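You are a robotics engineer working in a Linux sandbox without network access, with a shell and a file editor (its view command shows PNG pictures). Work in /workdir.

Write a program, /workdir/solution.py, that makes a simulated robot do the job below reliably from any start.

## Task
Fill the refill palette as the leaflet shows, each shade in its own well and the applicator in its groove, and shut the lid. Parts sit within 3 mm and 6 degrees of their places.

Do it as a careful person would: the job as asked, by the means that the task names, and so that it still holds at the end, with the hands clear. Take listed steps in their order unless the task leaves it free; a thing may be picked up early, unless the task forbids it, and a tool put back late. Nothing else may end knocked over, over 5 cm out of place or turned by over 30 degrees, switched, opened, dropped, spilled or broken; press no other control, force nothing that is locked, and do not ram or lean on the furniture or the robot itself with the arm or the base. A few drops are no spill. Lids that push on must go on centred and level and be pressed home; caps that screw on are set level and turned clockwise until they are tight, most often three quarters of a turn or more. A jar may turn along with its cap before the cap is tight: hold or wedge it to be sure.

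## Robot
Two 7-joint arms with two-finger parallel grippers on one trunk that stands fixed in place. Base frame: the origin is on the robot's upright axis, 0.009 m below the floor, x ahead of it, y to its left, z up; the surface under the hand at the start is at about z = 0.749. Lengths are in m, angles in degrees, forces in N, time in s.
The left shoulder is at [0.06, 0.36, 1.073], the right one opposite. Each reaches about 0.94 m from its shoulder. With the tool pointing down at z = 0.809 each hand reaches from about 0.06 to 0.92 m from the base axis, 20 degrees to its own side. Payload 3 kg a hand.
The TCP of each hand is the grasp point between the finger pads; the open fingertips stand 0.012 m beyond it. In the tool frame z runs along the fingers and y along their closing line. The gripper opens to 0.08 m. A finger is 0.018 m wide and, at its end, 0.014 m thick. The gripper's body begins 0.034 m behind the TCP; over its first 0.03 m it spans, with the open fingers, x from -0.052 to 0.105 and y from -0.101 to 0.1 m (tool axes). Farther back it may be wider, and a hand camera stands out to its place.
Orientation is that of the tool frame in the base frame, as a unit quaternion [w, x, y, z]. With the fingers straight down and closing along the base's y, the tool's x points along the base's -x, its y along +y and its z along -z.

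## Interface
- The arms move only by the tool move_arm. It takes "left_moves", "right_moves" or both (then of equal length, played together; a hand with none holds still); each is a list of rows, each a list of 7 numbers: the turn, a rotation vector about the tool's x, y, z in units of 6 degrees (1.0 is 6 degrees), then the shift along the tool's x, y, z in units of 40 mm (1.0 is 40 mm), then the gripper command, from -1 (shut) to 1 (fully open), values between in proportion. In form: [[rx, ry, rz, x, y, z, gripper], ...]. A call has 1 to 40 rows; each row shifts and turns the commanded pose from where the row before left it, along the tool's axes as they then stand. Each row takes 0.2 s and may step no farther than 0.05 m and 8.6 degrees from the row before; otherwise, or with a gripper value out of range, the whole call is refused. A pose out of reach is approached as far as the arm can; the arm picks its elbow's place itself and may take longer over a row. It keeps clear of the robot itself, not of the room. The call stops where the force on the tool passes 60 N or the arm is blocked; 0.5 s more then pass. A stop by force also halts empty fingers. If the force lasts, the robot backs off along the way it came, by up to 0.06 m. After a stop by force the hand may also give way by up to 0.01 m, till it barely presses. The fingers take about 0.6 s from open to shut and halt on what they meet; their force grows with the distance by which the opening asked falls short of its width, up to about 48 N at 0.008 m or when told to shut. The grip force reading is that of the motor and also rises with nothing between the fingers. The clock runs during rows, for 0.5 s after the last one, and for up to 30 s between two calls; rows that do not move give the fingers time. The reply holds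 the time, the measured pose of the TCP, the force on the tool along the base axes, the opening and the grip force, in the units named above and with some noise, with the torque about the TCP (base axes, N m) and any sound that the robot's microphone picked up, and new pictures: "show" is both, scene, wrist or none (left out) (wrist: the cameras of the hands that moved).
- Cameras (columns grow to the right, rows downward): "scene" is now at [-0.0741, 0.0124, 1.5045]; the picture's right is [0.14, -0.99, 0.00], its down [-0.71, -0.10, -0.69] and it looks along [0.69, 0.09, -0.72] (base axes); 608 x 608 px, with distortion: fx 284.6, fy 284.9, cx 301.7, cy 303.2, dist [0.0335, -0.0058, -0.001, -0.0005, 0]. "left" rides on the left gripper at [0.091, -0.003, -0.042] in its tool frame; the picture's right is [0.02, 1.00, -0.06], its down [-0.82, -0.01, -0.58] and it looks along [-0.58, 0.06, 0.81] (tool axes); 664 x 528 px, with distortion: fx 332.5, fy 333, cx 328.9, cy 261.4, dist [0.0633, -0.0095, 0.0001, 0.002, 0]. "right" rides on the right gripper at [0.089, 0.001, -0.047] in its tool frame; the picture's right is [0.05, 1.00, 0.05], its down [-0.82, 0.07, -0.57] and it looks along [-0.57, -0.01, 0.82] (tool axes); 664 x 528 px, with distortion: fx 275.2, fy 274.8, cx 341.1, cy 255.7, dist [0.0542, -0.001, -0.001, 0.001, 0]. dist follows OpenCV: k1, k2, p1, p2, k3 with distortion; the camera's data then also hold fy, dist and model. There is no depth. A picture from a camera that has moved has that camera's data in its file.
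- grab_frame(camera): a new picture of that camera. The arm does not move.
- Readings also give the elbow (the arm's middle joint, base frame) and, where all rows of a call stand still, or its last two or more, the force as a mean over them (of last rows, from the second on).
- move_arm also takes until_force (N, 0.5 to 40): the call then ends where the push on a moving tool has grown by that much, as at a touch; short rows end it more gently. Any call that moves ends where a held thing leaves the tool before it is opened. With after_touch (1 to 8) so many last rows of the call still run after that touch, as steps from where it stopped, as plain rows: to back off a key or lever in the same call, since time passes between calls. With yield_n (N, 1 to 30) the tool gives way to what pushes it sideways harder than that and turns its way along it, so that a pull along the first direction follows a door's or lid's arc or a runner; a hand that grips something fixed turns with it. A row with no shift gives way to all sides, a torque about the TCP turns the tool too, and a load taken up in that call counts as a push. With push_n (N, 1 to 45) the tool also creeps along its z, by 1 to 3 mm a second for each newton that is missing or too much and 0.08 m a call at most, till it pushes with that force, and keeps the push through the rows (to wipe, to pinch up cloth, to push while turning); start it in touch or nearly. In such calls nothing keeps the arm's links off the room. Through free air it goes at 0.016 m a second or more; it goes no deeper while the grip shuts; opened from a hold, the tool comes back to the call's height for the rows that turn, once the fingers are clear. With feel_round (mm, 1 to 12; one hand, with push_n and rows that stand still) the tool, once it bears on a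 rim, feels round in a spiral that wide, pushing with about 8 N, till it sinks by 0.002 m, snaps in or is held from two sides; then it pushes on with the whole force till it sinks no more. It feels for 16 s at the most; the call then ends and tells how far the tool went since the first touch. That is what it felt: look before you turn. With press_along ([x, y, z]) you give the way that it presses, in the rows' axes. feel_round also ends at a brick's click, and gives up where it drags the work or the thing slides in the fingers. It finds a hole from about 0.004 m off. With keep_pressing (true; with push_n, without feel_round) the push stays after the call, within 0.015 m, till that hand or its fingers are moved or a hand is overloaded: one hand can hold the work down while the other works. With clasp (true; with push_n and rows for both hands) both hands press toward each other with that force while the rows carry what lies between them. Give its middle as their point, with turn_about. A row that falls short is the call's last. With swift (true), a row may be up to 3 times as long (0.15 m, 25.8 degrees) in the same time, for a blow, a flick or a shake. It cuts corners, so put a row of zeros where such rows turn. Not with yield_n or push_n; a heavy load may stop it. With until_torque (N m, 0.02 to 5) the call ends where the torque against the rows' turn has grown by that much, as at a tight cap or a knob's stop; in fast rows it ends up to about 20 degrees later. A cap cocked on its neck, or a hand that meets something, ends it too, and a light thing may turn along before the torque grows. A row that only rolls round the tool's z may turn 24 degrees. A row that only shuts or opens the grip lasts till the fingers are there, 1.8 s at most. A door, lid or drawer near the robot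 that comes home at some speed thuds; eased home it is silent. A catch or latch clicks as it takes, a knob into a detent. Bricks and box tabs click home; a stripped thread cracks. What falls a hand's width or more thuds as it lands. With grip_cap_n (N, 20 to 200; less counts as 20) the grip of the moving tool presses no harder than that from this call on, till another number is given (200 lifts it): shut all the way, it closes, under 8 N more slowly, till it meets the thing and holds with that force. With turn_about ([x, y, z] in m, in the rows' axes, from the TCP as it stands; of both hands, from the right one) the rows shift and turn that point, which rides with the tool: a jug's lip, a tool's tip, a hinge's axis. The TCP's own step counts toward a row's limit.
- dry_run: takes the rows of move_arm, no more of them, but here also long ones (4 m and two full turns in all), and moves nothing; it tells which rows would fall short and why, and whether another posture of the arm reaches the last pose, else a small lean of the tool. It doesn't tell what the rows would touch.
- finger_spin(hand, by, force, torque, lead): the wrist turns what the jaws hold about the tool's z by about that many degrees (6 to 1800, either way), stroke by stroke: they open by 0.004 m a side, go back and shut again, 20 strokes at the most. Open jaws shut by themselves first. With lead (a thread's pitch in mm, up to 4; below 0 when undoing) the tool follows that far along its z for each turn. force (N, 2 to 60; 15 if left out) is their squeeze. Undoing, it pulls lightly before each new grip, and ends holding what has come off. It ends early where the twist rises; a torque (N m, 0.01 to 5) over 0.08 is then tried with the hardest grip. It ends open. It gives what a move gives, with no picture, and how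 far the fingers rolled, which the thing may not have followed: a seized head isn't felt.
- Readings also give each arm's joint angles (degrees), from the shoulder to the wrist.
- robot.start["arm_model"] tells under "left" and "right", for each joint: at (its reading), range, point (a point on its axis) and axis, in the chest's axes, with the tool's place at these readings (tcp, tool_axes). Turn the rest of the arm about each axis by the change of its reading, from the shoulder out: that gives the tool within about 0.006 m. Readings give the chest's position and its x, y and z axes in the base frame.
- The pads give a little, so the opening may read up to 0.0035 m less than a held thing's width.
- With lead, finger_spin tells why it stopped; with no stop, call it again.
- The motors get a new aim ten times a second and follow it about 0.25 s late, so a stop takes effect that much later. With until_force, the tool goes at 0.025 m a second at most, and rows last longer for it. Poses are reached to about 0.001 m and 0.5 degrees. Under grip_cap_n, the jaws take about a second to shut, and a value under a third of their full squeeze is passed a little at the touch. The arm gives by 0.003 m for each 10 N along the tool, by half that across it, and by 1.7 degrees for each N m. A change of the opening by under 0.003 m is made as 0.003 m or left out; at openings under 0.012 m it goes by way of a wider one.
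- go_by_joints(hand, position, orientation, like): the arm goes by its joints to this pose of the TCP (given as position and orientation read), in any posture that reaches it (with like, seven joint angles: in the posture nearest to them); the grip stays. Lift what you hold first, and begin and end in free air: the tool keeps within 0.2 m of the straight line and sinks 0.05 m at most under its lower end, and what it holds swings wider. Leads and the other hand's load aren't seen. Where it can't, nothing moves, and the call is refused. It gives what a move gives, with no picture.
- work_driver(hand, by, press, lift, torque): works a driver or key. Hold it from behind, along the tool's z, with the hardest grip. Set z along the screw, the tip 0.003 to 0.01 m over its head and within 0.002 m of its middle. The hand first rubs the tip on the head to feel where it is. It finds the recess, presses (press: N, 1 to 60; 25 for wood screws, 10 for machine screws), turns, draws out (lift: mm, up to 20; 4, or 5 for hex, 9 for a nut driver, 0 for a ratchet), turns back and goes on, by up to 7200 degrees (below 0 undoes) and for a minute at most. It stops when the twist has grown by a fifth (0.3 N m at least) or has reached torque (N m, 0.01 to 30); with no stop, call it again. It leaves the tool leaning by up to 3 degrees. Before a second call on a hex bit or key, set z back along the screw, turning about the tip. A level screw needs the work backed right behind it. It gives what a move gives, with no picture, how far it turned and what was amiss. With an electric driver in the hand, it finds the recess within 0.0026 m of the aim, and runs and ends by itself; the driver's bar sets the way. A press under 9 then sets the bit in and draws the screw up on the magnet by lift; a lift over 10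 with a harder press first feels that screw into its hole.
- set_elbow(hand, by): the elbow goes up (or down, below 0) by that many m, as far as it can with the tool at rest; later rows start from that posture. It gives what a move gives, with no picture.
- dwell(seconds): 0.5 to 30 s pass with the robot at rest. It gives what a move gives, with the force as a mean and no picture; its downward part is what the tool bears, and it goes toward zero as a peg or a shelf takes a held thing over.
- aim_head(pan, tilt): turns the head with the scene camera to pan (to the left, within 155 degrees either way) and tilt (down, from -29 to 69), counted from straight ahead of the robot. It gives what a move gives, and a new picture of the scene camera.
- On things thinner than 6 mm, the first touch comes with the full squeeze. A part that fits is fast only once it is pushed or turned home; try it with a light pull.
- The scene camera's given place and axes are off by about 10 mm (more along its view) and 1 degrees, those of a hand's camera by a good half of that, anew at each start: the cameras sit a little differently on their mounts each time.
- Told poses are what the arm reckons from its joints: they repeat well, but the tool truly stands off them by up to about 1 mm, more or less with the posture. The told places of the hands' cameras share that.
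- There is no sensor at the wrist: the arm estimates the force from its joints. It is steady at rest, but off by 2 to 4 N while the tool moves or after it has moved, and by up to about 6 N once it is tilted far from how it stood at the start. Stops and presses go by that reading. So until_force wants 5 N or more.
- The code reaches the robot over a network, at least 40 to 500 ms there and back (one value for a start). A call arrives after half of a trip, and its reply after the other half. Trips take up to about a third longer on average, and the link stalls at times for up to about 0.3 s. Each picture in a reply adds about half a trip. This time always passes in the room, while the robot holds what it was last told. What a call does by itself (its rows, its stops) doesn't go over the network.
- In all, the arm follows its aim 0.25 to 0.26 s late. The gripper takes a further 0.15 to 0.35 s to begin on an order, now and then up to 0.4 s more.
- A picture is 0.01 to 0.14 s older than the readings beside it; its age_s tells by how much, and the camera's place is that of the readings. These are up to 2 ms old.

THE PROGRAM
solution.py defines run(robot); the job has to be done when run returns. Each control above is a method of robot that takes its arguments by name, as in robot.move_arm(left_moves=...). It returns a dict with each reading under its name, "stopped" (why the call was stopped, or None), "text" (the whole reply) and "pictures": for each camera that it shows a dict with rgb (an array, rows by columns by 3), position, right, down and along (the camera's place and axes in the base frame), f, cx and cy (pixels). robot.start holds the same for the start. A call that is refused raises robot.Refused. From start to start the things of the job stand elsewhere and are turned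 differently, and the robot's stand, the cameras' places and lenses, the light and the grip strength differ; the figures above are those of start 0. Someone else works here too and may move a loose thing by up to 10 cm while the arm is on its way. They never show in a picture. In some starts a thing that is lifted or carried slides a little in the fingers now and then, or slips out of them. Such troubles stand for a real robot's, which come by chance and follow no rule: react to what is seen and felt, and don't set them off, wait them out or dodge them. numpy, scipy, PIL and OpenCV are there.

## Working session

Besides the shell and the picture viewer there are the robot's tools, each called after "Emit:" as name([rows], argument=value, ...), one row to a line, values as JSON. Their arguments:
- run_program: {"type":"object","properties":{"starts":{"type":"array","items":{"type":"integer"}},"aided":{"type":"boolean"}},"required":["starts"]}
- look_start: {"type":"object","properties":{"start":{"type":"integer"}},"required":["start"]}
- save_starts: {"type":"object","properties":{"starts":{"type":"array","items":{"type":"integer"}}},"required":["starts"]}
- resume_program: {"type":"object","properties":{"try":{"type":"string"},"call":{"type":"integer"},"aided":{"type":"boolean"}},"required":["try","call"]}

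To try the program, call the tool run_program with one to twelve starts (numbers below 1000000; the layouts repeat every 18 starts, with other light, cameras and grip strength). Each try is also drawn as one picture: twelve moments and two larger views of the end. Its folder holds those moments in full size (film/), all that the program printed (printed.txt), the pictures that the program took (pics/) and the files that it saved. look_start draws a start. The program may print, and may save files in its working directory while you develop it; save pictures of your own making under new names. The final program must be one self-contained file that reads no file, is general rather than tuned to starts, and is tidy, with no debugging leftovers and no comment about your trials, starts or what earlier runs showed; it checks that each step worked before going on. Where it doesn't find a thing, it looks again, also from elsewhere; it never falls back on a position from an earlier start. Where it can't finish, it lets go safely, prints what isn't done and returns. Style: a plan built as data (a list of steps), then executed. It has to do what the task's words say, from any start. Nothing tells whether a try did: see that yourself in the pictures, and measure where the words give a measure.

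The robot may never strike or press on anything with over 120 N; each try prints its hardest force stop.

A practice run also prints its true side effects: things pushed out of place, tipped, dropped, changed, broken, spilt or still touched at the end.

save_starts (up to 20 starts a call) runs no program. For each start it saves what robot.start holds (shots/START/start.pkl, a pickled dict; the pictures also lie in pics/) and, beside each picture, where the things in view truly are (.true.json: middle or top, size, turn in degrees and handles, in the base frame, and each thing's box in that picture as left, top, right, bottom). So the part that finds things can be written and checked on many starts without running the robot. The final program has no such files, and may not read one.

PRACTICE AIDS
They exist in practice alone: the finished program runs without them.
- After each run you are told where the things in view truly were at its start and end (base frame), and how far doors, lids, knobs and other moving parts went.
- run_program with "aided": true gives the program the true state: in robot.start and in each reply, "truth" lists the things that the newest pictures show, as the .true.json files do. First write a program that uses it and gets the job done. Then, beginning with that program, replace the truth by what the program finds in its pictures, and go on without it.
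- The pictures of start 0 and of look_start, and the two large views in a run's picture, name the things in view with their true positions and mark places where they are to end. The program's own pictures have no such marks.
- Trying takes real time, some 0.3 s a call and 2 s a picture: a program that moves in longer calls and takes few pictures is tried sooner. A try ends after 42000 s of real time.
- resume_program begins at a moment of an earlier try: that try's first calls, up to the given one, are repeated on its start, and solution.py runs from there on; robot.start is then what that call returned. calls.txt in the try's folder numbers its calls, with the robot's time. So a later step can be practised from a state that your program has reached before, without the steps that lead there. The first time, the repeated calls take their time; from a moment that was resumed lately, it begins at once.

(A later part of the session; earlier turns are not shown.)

Emit:
run_program(starts=[143,146,147,148,149,150,151,152,153,161])

```text
start 143: the program ran to its end; ended at 949 s after 512 calls; force stops 0; side effects: none; picture: runs/033_start143/film.png
truly, at the start (base frame, m): refill palette middle [0.658, 0.127, 0.747], turned -93.0 degrees; eyeshadow refill middle [0.746, -0.141, 0.753], turned -64.0 degrees; eyeshadow refill middle [0.53, 0.435, 0.747], turned 71.0 degrees; eyeshadow refill middle [0.719, 0.403, 0.753], turned 138.0 degrees; eyeshadow refill middle [0.646, -0.167, 0.753], turned -145.0 degrees; eyeshadow refill middle [0.55, 0.314, 0.753], turned 127.0 degrees; eyeshadow refill middle [0.574, -0.024, 0.747], turned 104.0 degrees; eyeshadow refill middle [0.761, 0.337, 0.753], turned -84.0 degrees; eyeshadow refill middle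 [0.825, -0.088, 0.753], turned 69.0 degrees; highlighter refill middle [0.778, 0.288, 0.753], turned 112.0 degrees; blush refill middle [0.651, 0.275, 0.753], turned 44.0 degrees; bronzer refill middle [0.704, -0.054, 0.753], turned 170.0 degrees; applicator middle [0.807, -0.153, 0.752], turned -157.0 degrees; shade board middle [0.659, 0.335, 0.744], turned -84.0 degrees; shade board middle [0.713, -0.105, 0.744], turned -95.0 degrees; refill palette lid middle [0.792, 0.121, 0.793], turned to 140.0 degrees (shut 0.0, open 140.0)
truly, at the end (base frame, m): refill palette middle [0.652, 0.126, 0.747], turned -93.0 degrees; eyeshadow refill middle [0.698, 0.197, 0.754], turned -88.0 degrees; eyeshadow refill middle [0.697, 0.154, 0.754], turned 70.0 degrees; eyeshadow refill middle [0.694, 0.111, 0.754], turned 134.0 degrees; eyeshadow refill middle [0.691, 0.068, 0.754], turned -145.0 degrees; eyeshadow refill middle [0.656, 0.199, 0.754], turned 123.0 degrees; eyeshadow refill middle [0.654, 0.156, 0.754], turned 115.0 degrees; eyeshadow refill middle [0.651, 0.114, 0.754], turned -86.0 degrees; eyeshadow refill middle [0.648, 0.07, 0.754], turned 82.0 degrees; highlighter refill middle [0.613, 0.194, 0.754], turned 87.0 degrees; blush refill middle [0.61, 0.137, 0.754], turned 87.0 degrees; bronzer refill middle [0.606, 0.08, 0.754], turned 87.0 degrees; applicator middle [0.646, 0.04, 0.753], turned 87.0 degrees
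truly, parts that move: refill palette lid turns from 0 (shut) to 140 (open) degrees: 140 at the start, -0 to 140 on the way, -0 at the end
seat oblong refill 3: it is no longer where it was
The palette is filled and its lid is shut.

start 146: the program ran to its end; ended at 1062 s after 502 calls; force stops 0; side effects: none; picture: runs/033_start146/film.png
truly, at the start (base frame, m): refill palette middle [0.603, -0.145, 0.75], turned -99.0 degrees; eyeshadow refill middle [0.759, -0.009, 0.756], turned -73.0 degrees; eyeshadow refill middle [0.577, 0.131, 0.756], turned 97.0 degrees; eyeshadow refill middle [0.489, -0.304, 0.753], turned -11.0 degrees; eyeshadow refill middle [0.56, -0.323, 0.756], turned 66.0 degrees; eyeshadow refill middle [0.561, -0.374, 0.756], turned 122.0 degrees; eyeshadow refill middle [0.704, 0.111, 0.756], turned -123.0 degrees; eyeshadow refill middle [0.658, -0.013, 0.75], turned -56.0 degrees; eyeshadow refill middle [0.685, -0.303, 0.756], turned 55.0 degrees; bronzer refill middle [0.61, -0.318, 0.756], turned 35.0 degrees; blush refill middle [0.755, 0.077, 0.756], turned 14.0 degrees; highlighter refill middle [0.648, 0.073, 0.756], turned -171.0 degrees; applicator middle [0.734, -0.427, 0.754], turned 3.0 degrees; shade board middle [0.597, -0.366, 0.747], turned -83.0 degrees; shade board middle [0.676, 0.072, 0.747], turned -112.0 degrees; refill palette lid middle [0.728, -0.165, 0.792], turned to 140.0 degrees (shut 0.0, open 140.0)
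truly, at the end (base frame, m): refill palette middle [0.603, -0.147, 0.75], turned -98.0 degrees; eyeshadow refill middle [0.653, -0.085, 0.756], turned -80.0 degrees; eyeshadow refill middle [0.647, -0.124, 0.756], turned 100.0 degrees; eyeshadow refill middle [0.641, -0.164, 0.756], turned -6.0 degrees; eyeshadow refill middle [0.636, -0.204, 0.756], turned 43.0 degrees; eyeshadow refill middle [0.613, -0.079, 0.756], turned 130.0 degrees; eyeshadow refill middle [0.607, -0.119, 0.756], turned -115.0 degrees; eyeshadow refill middle [0.601, -0.158, 0.756], turned -51.0 degrees; eyeshadow refill middle [0.595, -0.198, 0.756], turned 62.0 degrees; bronzer refill middle [0.571, -0.08, 0.756], turned 82.0 degrees; blush refill middle [0.564, -0.133, 0.756], turned 82.0 degrees; highlighter refill middle [0.556, -0.186, 0.756], turned -98.0 degrees; applicator middle [0.591, -0.227, 0.755], turned -98.0 degrees; shade board middle [0.597, -0.366, 0.747], turned -83.0 degrees
truly, parts that move: refill palette lid turns from 0 (shut) to 140 (open) degrees: 140 at the start, -0 to 140 on the way, -0 at the end
seat eyeshadow 2: it is no longer where it was
The palette is filled and its lid is shut.

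start 147: the program ran to its end; ended at 1099 s after 535 calls; force stops 0; side effects: none; picture: runs/033_start147/film.png
truly, at the start (base frame, m): refill palette middle [0.679, 0.056, 0.754], turned -101.0 degrees; eyeshadow refill middle [0.531, -0.13, 0.754], turned 161.0 degrees; eyeshadow refill middle [0.601, -0.247, 0.761], turned 166.0 degrees; eyeshadow refill middle [0.772, 0.227, 0.761], turned 50.0 degrees; eyeshadow refill middle [0.848, 0.254, 0.761], turned 104.0 degrees; eyeshadow refill middle [0.683, 0.199, 0.754], turned 117.0 degrees; eyeshadow refill middle [0.786, -0.124, 0.754], turned 138.0 degrees; eyeshadow refill middle [0.57, -0.056, 0.754], turned -80.0 degrees; eyeshadow refill middle [0.662, 0.347, 0.761], turned -35.0 degrees; highlighter refill middle [0.707, -0.109, 0.754], turned -9.0 degrees; blush refill middle [0.739, 0.267, 0.761], turned 87.0 degrees; bronzer refill middle [0.604, 0.202, 0.754], turned -89.0 degrees; applicator middle [0.726, -0.215, 0.76], turned -117.0 degrees; shade board middle [0.752, 0.277, 0.752], turned -107.0 degrees; shade board middle [0.674, -0.198, 0.752], turned -96.0 degrees; refill palette lid middle [0.801, 0.033, 0.796], turned to 140.0 degrees (shut 0.0, open 140.0)
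truly, at the end (base frame, m): refill palette middle [0.677, 0.057, 0.754], turned -99.0 degrees; eyeshadow refill middle [0.727, 0.118, 0.76], turned 168.0 degrees; eyeshadow refill middle [0.721, 0.079, 0.76], turned 141.0 degrees; eyeshadow refill middle [0.714, 0.04, 0.76], turned 38.0 degrees; eyeshadow refill middle [0.709, 0.0, 0.76], turned 89.0 degrees; eyeshadow refill middle [0.689, 0.124, 0.76], turned 124.0 degrees; eyeshadow refill middle [0.682, 0.085, 0.76], turned 144.0 degrees; eyeshadow refill middle [0.676, 0.046, 0.76], turned -89.0 degrees; eyeshadow refill middle [0.67, 0.007, 0.76], turned -42.0 degrees; highlighter refill middle [0.647, 0.124, 0.76], turned 81.0 degrees; blush refill middle [0.639, 0.072, 0.76], turned 81.0 degrees; bronzer refill middle [0.631, 0.02, 0.76], turned -99.0 degrees; applicator middle [0.665, -0.021, 0.759], turned -100.0 degrees
truly, parts that move: refill palette lid turns from 0 (shut) to 140 (open) degrees: 140 at the start, -0 to 140 on the way, -0 at the end
seat eyeshadow 4: eyeshadow 4 is no longer where it was
The palette is filled and its lid is shut.

start 148: the program ran to its end; ended at 1147 s after 515 calls; force stops 0; side effects: none; picture: runs/033_start148/film.png
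truly, at the start (base frame, m): refill palette middle [0.625, 0.044, 0.75], turned -74.0 degrees; eyeshadow refill middle [0.611, 0.314, 0.754], turned -92.0 degrees; eyeshadow refill middle [0.546, 0.324, 0.75], turned 15.0 degrees; eyeshadow refill middle [0.587, -0.191, 0.756], turned -42.0 degrees; eyeshadow refill middle [0.581, -0.118, 0.756], turned 167.0 degrees; eyeshadow refill middle [0.717, 0.204, 0.756], turned 52.0 degrees; eyeshadow refill middle [0.533, 0.148, 0.756], turned 107.0 degrees; eyeshadow refill middle [0.772, -0.181, 0.756], turned 145.0 degrees; eyeshadow refill middle [0.744, -0.216, 0.756], turned -102.0 degrees; bronzer refill middle [0.523, 0.232, 0.756], turned 91.0 degrees; blush refill middle [0.664, 0.208, 0.756], turned 13.0 degrees; highlighter refill middle [0.785, -0.109, 0.756], turned -84.0 degrees; applicator middle [0.625, -0.188, 0.756], turned -155.0 degrees; shade board middle [0.698, -0.156, 0.747], turned -80.0 degrees; shade board middle [0.631, 0.239, 0.747], turned -74.0 degrees; refill palette lid middle [0.748, 0.079, 0.793], turned to 140.0 degrees (shut 0.0, open 140.0)
truly, at the end (base frame, m): refill palette middle [0.623, 0.037, 0.75], turned -73.0 degrees; eyeshadow refill middle [0.641, 0.117, 0.756], turned -31.0 degrees; eyeshadow refill middle [0.653, 0.078, 0.756], turned 18.0 degrees; eyeshadow refill middle [0.665, 0.038, 0.756], turned -41.0 degrees; eyeshadow refill middle [0.678, -0.001, 0.756], turned 173.0 degrees; eyeshadow refill middle [0.603, 0.104, 0.756], turned -21.0 degrees; eyeshadow refill middle [0.615, 0.065, 0.756], turned 109.0 degrees; eyeshadow refill middle [0.627, 0.026, 0.756], turned 148.0 degrees; eyeshadow refill middle [0.639, -0.013, 0.756], turned -102.0 degrees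; bronzer refill middle [0.564, 0.086, 0.756], turned 107.0 degrees; blush refill middle [0.581, 0.034, 0.756], turned -73.0 degrees; highlighter refill middle [0.597, -0.019, 0.756], turned -73.0 degrees; applicator middle [0.647, -0.041, 0.755], turned 107.0 degrees
truly, parts that move: refill palette lid turns from 0 (shut) to 140 (open) degrees: 140 at the start, -0 to 140 on the way, -0 at the end
seat eyeshadow 1: eyeshadow 1 is no longer where it was
seat eyeshadow 5: it is no longer where it was
The palette is filled and its lid is shut.

start 149: the program ran to its end; ended at 895 s after 542 calls; force stops 0; side effects: none; picture: runs/033_start149/film.png
truly, at the start (base frame, m): refill palette middle [0.699, 0.092, 0.749], turned -90.0 degrees; eyeshadow refill middle [0.624, -0.13, 0.754], turned -179.0 degrees; eyeshadow refill middle [0.714, 0.344, 0.754], turned -95.0 degrees; eyeshadow refill middle [0.687, -0.034, 0.752], turned 116.0 degrees; eyeshadow refill middle [0.799, 0.286, 0.754], turned 58.0 degrees; eyeshadow refill middle [0.804, -0.075, 0.754], turned 84.0 degrees; eyeshadow refill middle [0.638, 0.407, 0.754], turned 164.0 degrees; eyeshadow refill middle [0.767, 0.227, 0.749], turned 139.0 degrees; eyeshadow refill middle [0.834, -0.182, 0.754], turned -109.0 degrees; bronzer refill middle [0.697, 0.383, 0.754], turned 80.0 degrees; blush refill middle [0.634, 0.23, 0.749], turned -68.0 degrees; highlighter refill middle [0.656, -0.065, 0.754], turned -104.0 degrees; applicator middle [0.784, -0.171, 0.754], turned -42.0 degrees; shade board middle [0.737, -0.115, 0.745], turned -94.0 degrees; shade board middle [0.723, 0.331, 0.745], turned -103.0 degrees; refill palette lid middle [0.835, 0.091, 0.795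], turned to 140.0 degrees (shut 0.0, open 140.0)
truly, at the end (base frame, m): refill palette middle [0.695, 0.093, 0.749], turned -91.0 degrees; eyeshadow refill middle [0.74, 0.167, 0.755], turned -179.0 degrees; eyeshadow refill middle [0.739, 0.123, 0.755], turned -79.0 degrees; eyeshadow refill middle [0.739, 0.08, 0.755], turned 86.0 degrees; eyeshadow refill middle [0.738, 0.036, 0.755], turned 60.0 degrees; eyeshadow refill middle [0.696, 0.168, 0.755], turned 85.0 degrees; eyeshadow refill middle [0.696, 0.124, 0.755], turned 161.0 degrees; eyeshadow refill middle [0.696, 0.08, 0.755], turned 141.0 degrees; eyeshadow refill middle [0.695, 0.037, 0.755], turned -79.0 degrees; bronzer refill middle [0.652, 0.161, 0.755], turned 89.0 degrees; blush refill middle [0.651, 0.103, 0.755], turned -91.0 degrees; highlighter refill middle [0.651, 0.045, 0.755], turned -91.0 degrees; applicator middle [0.694, 0.006, 0.754], turned -91.0 degrees
truly, parts that move: refill palette lid turns from 0 (shut) to 140 (open) degrees: 140 at the start, -0 to 140 on the way, -0 at the end
seat eyeshadow 4: it is no longer where it was
The palette is filled and its lid is shut.

start 150: the program ran to its end; ended at 893 s after 510 calls; force stops 0; side effects: none; picture: runs/033_start150/film.png
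truly, at the start (base frame, m): refill palette middle [0.646, 0.025, 0.741], turned -92.0 degrees; eyeshadow refill middle [0.601, 0.274, 0.746], turned -102.0 degrees; eyeshadow refill middle [0.728, 0.206, 0.746], turned -42.0 degrees; eyeshadow refill middle [0.604, -0.195, 0.746], turned 95.0 degrees; eyeshadow refill middle [0.679, -0.194, 0.746], turned 152.0 degrees; eyeshadow refill middle [0.634, -0.129, 0.746], turned -177.0 degrees; eyeshadow refill middle [0.633, -0.233, 0.746], turned 134.0 degrees; eyeshadow refill middle [0.777, 0.222, 0.746], turned 10.0 degrees; eyeshadow refill middle [0.701, 0.328, 0.741], turned 94.0 degrees; bronzer refill middle [0.68, 0.185, 0.746], turned -60.0 degrees; blush refill middle [0.716, -0.129, 0.746], turned 132.0 degrees; highlighter refill middle [0.763, 0.281, 0.746], turned -117.0 degrees; applicator middle [0.744, -0.282, 0.746], turned 149.0 degrees; shade board middle [0.695, -0.197, 0.738], turned -103.0 degrees; shade board middle [0.692, 0.234, 0.738], turned -88.0 degrees; refill palette lid middle [0.77, 0.021, 0.782], turned to 140.0 degrees (shut 0.0, open 140.0)
truly, at the end (base frame, m): refill palette middle [0.645, 0.021, 0.741], turned -91.0 degrees; eyeshadow refill middle [0.685, 0.088, 0.746], turned -93.0 degrees; eyeshadow refill middle [0.685, 0.048, 0.746], turned -53.0 degrees; eyeshadow refill middle [0.684, 0.009, 0.746], turned 121.0 degrees; eyeshadow refill middle [0.683, -0.031, 0.746], turned 150.0 degrees; eyeshadow refill middle [0.646, 0.088, 0.746], turned -166.0 degrees; eyeshadow refill middle [0.646, 0.049, 0.746], turned 131.0 degrees; eyeshadow refill middle [0.645, 0.009, 0.746], turned 9.0 degrees; eyeshadow refill middle [0.644, -0.03, 0.746], turned 91.0 degrees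; bronzer refill middle [0.606, 0.083, 0.746], turned -91.0 degrees; blush refill middle [0.605, 0.03, 0.746], turned 89.0 degrees; highlighter refill middle [0.604, -0.024, 0.746], turned -91.0 degrees; applicator middle [0.644, -0.058, 0.746], turned 89.0 degrees
truly, parts that move: refill palette lid turns from 0 (shut) to 140 (open) degrees: 140 at the start, -0 to 140 on the way, -0 at the end
seat eyeshadow 5: stopped in row 4 (left hand): the held thing left the tool
The palette is filled and its lid is shut.

start 151: the program ran to its end; ended at 995 s after 513 calls; force stops 0; side effects: none; picture: runs/033_start151/film.png
truly, at the start (base frame, m): refill palette middle [0.621, 0.04, 0.745], turned -75.0 degrees; eyeshadow refill middle [0.777, -0.243, 0.745], turned 166.0 degrees; eyeshadow refill middle [0.637, 0.205, 0.751], turned 27.0 degrees; eyeshadow refill middle [0.592, -0.158, 0.751], turned -52.0 degrees; eyeshadow refill middle [0.532, -0.177, 0.745], turned 74.0 degrees; eyeshadow refill middle [0.519, 0.213, 0.751], turned -92.0 degrees; eyeshadow refill middle [0.782, 0.294, 0.745], turned 92.0 degrees; eyeshadow refill middle [0.655, -0.089, 0.751], turned 139.0 degrees; eyeshadow refill middle [0.519, 0.273, 0.751], turned -104.0 degrees; highlighter refill middle [0.727, -0.131, 0.751], turned -163.0 degrees; blush refill middle [0.547, 0.198, 0.751], turned 166.0 degrees; bronzer refill middle [0.685, 0.3, 0.751], turned 89.0 degrees; applicator middle [0.758, -0.161, 0.75], turned -30.0 degrees; shade board middle [0.694, -0.142, 0.742], turned -77.0 degrees; shade board middle [0.621, 0.237, 0.742], turned -91.0 degrees; refill palette lid middle [0.744, 0.072, 0.788], turned to 140.0 degrees (shut 0.0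, open 140.0)
truly, at the end (base frame, m): refill palette middle [0.618, 0.038, 0.745], turned -75.0 degrees; eyeshadow refill middle [0.639, 0.116, 0.751], turned 165.0 degrees; eyeshadow refill middle [0.65, 0.077, 0.751], turned 41.0 degrees; eyeshadow refill middle [0.66, 0.038, 0.751], turned -56.0 degrees; eyeshadow refill middle [0.67, -0.002, 0.751], turned 73.0 degrees; eyeshadow refill middle [0.6, 0.106, 0.751], turned -93.0 degrees; eyeshadow refill middle [0.611, 0.067, 0.751], turned 90.0 degrees; eyeshadow refill middle [0.621, 0.028, 0.751], turned 138.0 degrees; eyeshadow refill middle [0.632, -0.012, 0.751], turned -106.0 degrees; highlighter refill middle [0.562, 0.089, 0.751], turned 105.0 degrees; blush refill middle [0.576, 0.036, 0.751], turned 105.0 degrees; bronzer refill middle [0.59, -0.016, 0.751], turned 105.0 degrees; applicator middle [0.638, -0.04, 0.75], turned -75.0 degrees
truly, parts that move: refill palette lid turns from 0 (shut) to 140 (open) degrees: 140 at the start, -0 to 140 on the way, -0 at the end
seat eyeshadow 3: eyeshadow 3 is no longer where it was
seat eyeshadow 3: stopped in row 7 (right hand): the held thing left the tool
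The palette is filled and its lid is shut.

start 152: the program ran to its end; ended at 784 s after 480 calls; force stops 0; side effects: none; picture: runs/033_start152/film.png
truly, at the start (base frame, m): refill palette middle [0.657, -0.069, 0.756], turned 71.0 degrees; eyeshadow refill middle [0.768, 0.193, 0.761], turned 144.0 degrees; eyeshadow refill middle [0.649, 0.251, 0.756], turned 133.0 degrees; eyeshadow refill middle [0.639, -0.212, 0.761], turned -16.0 degrees; eyeshadow refill middle [0.705, 0.107, 0.761], turned -5.0 degrees; eyeshadow refill middle [0.552, -0.245, 0.761], turned -29.0 degrees; eyeshadow refill middle [0.763, -0.258, 0.761], turned 160.0 degrees; eyeshadow refill middle [0.778, -0.317, 0.756], turned 0.0 degrees; eyeshadow refill middle [0.684, 0.155, 0.761], turned -48.0 degrees; bronzer refill middle [0.612, 0.163, 0.761], turned -114.0 degrees; blush refill middle [0.818, 0.149, 0.761], turned -149.0 degrees; highlighter refill middle [0.717, -0.238, 0.761], turned -137.0 degrees; applicator middle [0.676, -0.344, 0.761], turned 65.0 degrees; shade board middle [0.639, -0.267, 0.752], turned -106.0 degrees; refill palette lid middle [0.529, -0.025, 0.802], turned to 140.0 degrees (shut 0.0, open 140.0); shade board middle [0.724, 0.147, 0.752], turned -87.0 degrees
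truly, at the end (base frame, m): refill palette middle [0.658, -0.072, 0.756], turned 69.0 degrees; eyeshadow refill middle [0.591, -0.125, 0.762], turned 139.0 degrees; eyeshadow refill middle [0.606, -0.085, 0.762], turned 129.0 degrees; eyeshadow refill middle [0.622, -0.045, 0.762], turned 4.0 degrees; eyeshadow refill middle [0.637, -0.004, 0.762], turned -9.0 degrees; eyeshadow refill middle [0.631, -0.141, 0.762], turned -33.0 degrees; eyeshadow refill middle [0.647, -0.1, 0.762], turned 156.0 degrees; eyeshadow refill middle [0.662, -0.06, 0.762], turned 23.0 degrees; eyeshadow refill middle [0.678, -0.019, 0.762], turned -53.0 degrees; bronzer refill middle [0.675, -0.15, 0.762], turned -110.0 degrees; blush refill middle [0.695, -0.096, 0.762], turned -111.0 degrees; highlighter refill middle [0.716, -0.042, 0.762], turned -111.0 degrees; applicator middle [0.688, 0.01, 0.761], turned 70.0 degrees
truly, parts that move: refill palette lid turns from 0 (shut) to 140 (open) degrees: 140 at the start, -0 to 140 on the way, -0 at the end
The palette is filled and its lid is shut.

start 153: the program ran to its end; ended at 836 s after 489 calls; force stops 0; side effects: none; picture: runs/033_start153/film.png
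truly, at the start (base frame, m): refill palette middle [0.585, 0.05, 0.751], turned -72.0 degrees; eyeshadow refill middle [0.634, -0.123, 0.757], turned -168.0 degrees; eyeshadow refill middle [0.722, -0.128, 0.757], turned 44.0 degrees; eyeshadow refill middle [0.786, -0.193, 0.757], turned 154.0 degrees; eyeshadow refill middle [0.566, -0.164, 0.757], turned -66.0 degrees; eyeshadow refill middle [0.619, 0.208, 0.757], turned 117.0 degrees; eyeshadow refill middle [0.507, 0.285, 0.757], turned 100.0 degrees; eyeshadow refill middle [0.515, 0.203, 0.757], turned -66.0 degrees; eyeshadow refill middle [0.726, 0.262, 0.757], turned 79.0 degrees; bronzer refill middle [0.575, 0.276, 0.757], turned -97.0 degrees; blush refill middle [0.726, 0.296, 0.757], turned -161.0 degrees; highlighter refill middle [0.767, -0.05, 0.751], turned 74.0 degrees; applicator middle [0.749, -0.182, 0.756], turned -154.0 degrees; shade board middle [0.614, 0.251, 0.748], turned -97.0 degrees; refill palette lid middle [0.703, 0.088, 0.793], turned to 140.0 degrees (shut 0.0, open 140.0); shade board middle [0.686, -0.154, 0.748], turned -84.0 degrees
truly, at the end (base frame, m): refill palette middle [0.584, 0.047, 0.751], turned -72.0 degrees; eyeshadow refill middle [0.6, 0.124, 0.756], turned -164.0 degrees; eyeshadow refill middle [0.612, 0.087, 0.756], turned 3.0 degrees; eyeshadow refill middle [0.625, 0.049, 0.756], turned 157.0 degrees; eyeshadow refill middle [0.637, 0.011, 0.756], turned -64.0 degrees; eyeshadow refill middle [0.563, 0.112, 0.756], turned 118.0 degrees; eyeshadow refill middle [0.575, 0.074, 0.756], turned 102.0 degrees; eyeshadow refill middle [0.588, 0.036, 0.756], turned -65.0 degrees; eyeshadow refill middle [0.6, -0.001, 0.756], turned 82.0 degrees; bronzer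 refill middle [0.526, 0.093, 0.756], turned -72.0 degrees; blush refill middle [0.543, 0.043, 0.756], turned 108.0 degrees; highlighter refill middle [0.559, -0.007, 0.756], turned 108.0 degrees; applicator middle [0.609, -0.028, 0.756], turned 108.0 degrees
truly, parts that move: refill palette lid turns from 0 (shut) to 140 (open) degrees: 140 at the start, -0 to 140 on the way, -0 at the end
The palette is filled and its lid is shut.

start 161: the program ran to its end; ended at 839 s after 496 calls; force stops 0; side effects: none; picture: runs/033_start161/film.png
truly, at the start (base frame, m): refill palette middle [0.658, 0.126, 0.747], turned -93.0 degrees; eyeshadow refill middle [0.746, -0.142, 0.753], turned -64.0 degrees; eyeshadow refill middle [0.53, 0.435, 0.747], turned 71.0 degrees; eyeshadow refill middle [0.719, 0.403, 0.753], turned 138.0 degrees; eyeshadow refill middle [0.645, -0.167, 0.753], turned -145.0 degrees; eyeshadow refill middle [0.55, 0.314, 0.753], turned 127.0 degrees; eyeshadow refill middle [0.574, -0.024, 0.747], turned 104.0 degrees; eyeshadow refill middle [0.762, 0.337, 0.753], turned -84.0 degrees; eyeshadow refill middle [0.825, -0.089, 0.753], turned 69.0 degrees; highlighter refill middle [0.779, 0.288, 0.753], turned 112.0 degrees; blush refill middle [0.651, 0.275, 0.753], turned 44.0 degrees; bronzer refill middle [0.704, -0.055, 0.753], turned 170.0 degrees; applicator middle [0.807, -0.153, 0.752], turned -157.0 degrees; shade board middle [0.713, -0.105, 0.744], turned -95.0 degrees; shade board middle [0.659, 0.334, 0.744], turned -85.0 degrees; refill palette lid middle [0.792, 0.12, 0.793], turned to 140.0 degrees (shut 0.0, open 140.0)
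truly, at the end (base frame, m): refill palette middle [0.648, 0.122, 0.747], turned -93.0 degrees; eyeshadow refill middle [0.694, 0.194, 0.754], turned -80.0 degrees; eyeshadow refill middle [0.692, 0.151, 0.754], turned 69.0 degrees; eyeshadow refill middle [0.689, 0.108, 0.754], turned 133.0 degrees; eyeshadow refill middle [0.687, 0.065, 0.754], turned -149.0 degrees; eyeshadow refill middle [0.652, 0.196, 0.754], turned 129.0 degrees; eyeshadow refill middle [0.65, 0.153, 0.754], turned 99.0 degrees; eyeshadow refill middle [0.648, 0.11, 0.754], turned -87.0 degrees; eyeshadow refill middle [0.645, 0.067, 0.754], turned 80.0 degrees; highlighter refill middle [0.608, 0.191, 0.754], turned 87.0 degrees; blush refill middle [0.605, 0.134, 0.754], turned 87.0 degrees; bronzer refill middle [0.602, 0.077, 0.754], turned -93.0 degrees; applicator middle [0.642, 0.037, 0.753], turned 87.0 degrees
truly, parts that move: refill palette lid turns from 0 (shut) to 140 (open) degrees: 140 at the start, -0 to 140 on the way, -0 at the end
The palette is filled and its lid is shut.
```

View /workdir/runs/033_start148/film.png

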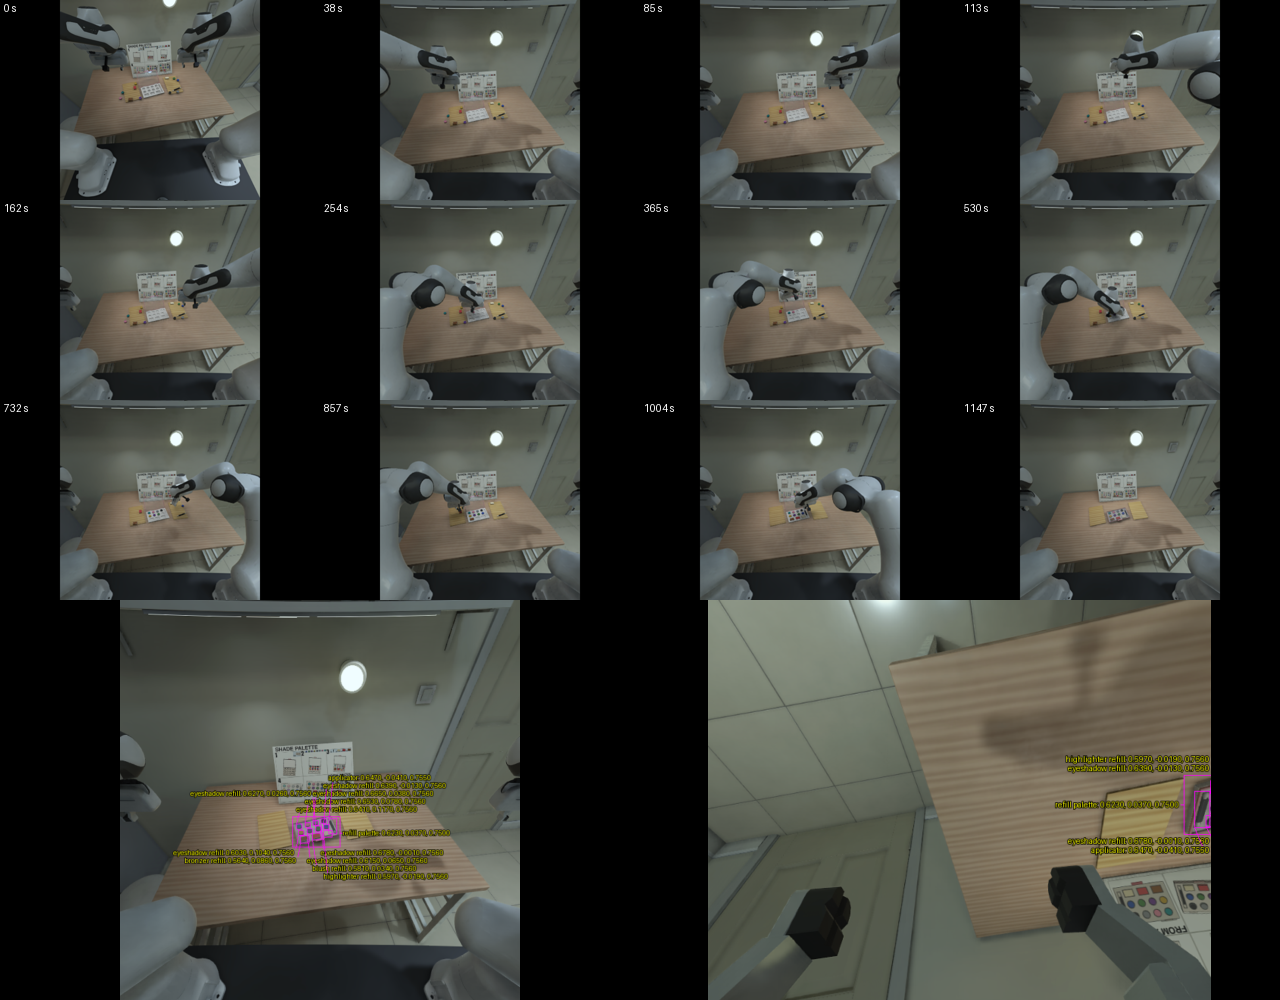

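```bash
cd /workdir && cp solution.py data/solution_033.py && ls runs/033_start148/pics | tail -30 | tr '\n' ' '; cat dev/fp.py
```

```text
494_right.json 494_right.png 496_right.json 496_right.png 499_right.json 499_right.png 505_right.json 505_right.png 514_right.json 514_right.png 516_right.json 516_right.png 518_right.json 518_right.png 523_left.json 523_left.png 525_left.json 525_left.png 527_left.json 527_left.png 529_left.json 529_left.png 544_left.json 544_left.png 546_left.json 546_left.png 556_left.json 556_left.png 559_left.json 559_left.png exec(open('/workdir/dev/lib.py').read())
d=rundir(sys.argv[1]); s=float(sys.argv[3]); ims=[]
for n in map(int,sys.argv[4:]):
    im=cv2.imread(glob.glob(d+'/pics/%03d_*.png'%n)[0]); im=cv2.resize(im,(int(664*s),int(528*s)),interpolation=cv2.INTER_AREA); cv2.putText(im,str(n),(3,14),0,.5,(0,255,255)); ims.append(im)
sheet(ims,int(sys.argv[2]))
```

```bash
cd /workdir && ls runs/033_start148/pics/*.png | head -26 | xargs -n1 basename | tr '\n' ' '; python dev/fp.py 033_start148 2 1 523 525 544 546
```

```text
000_left.png 000_right.png 000_scene.png 005_left.png 012_right.png 016_scene.png 020_left.png 023_left.png 026_left.png 028_left.png 031_left.png 034_left.png 038_left.png 045_right.png 048_right.png 051_right.png 053_right.png 056_right.png 059_right.png 062_right.png 064_right.png 067_right.png 073_left.png 076_left.png 078_left.png 080_left.png 
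```

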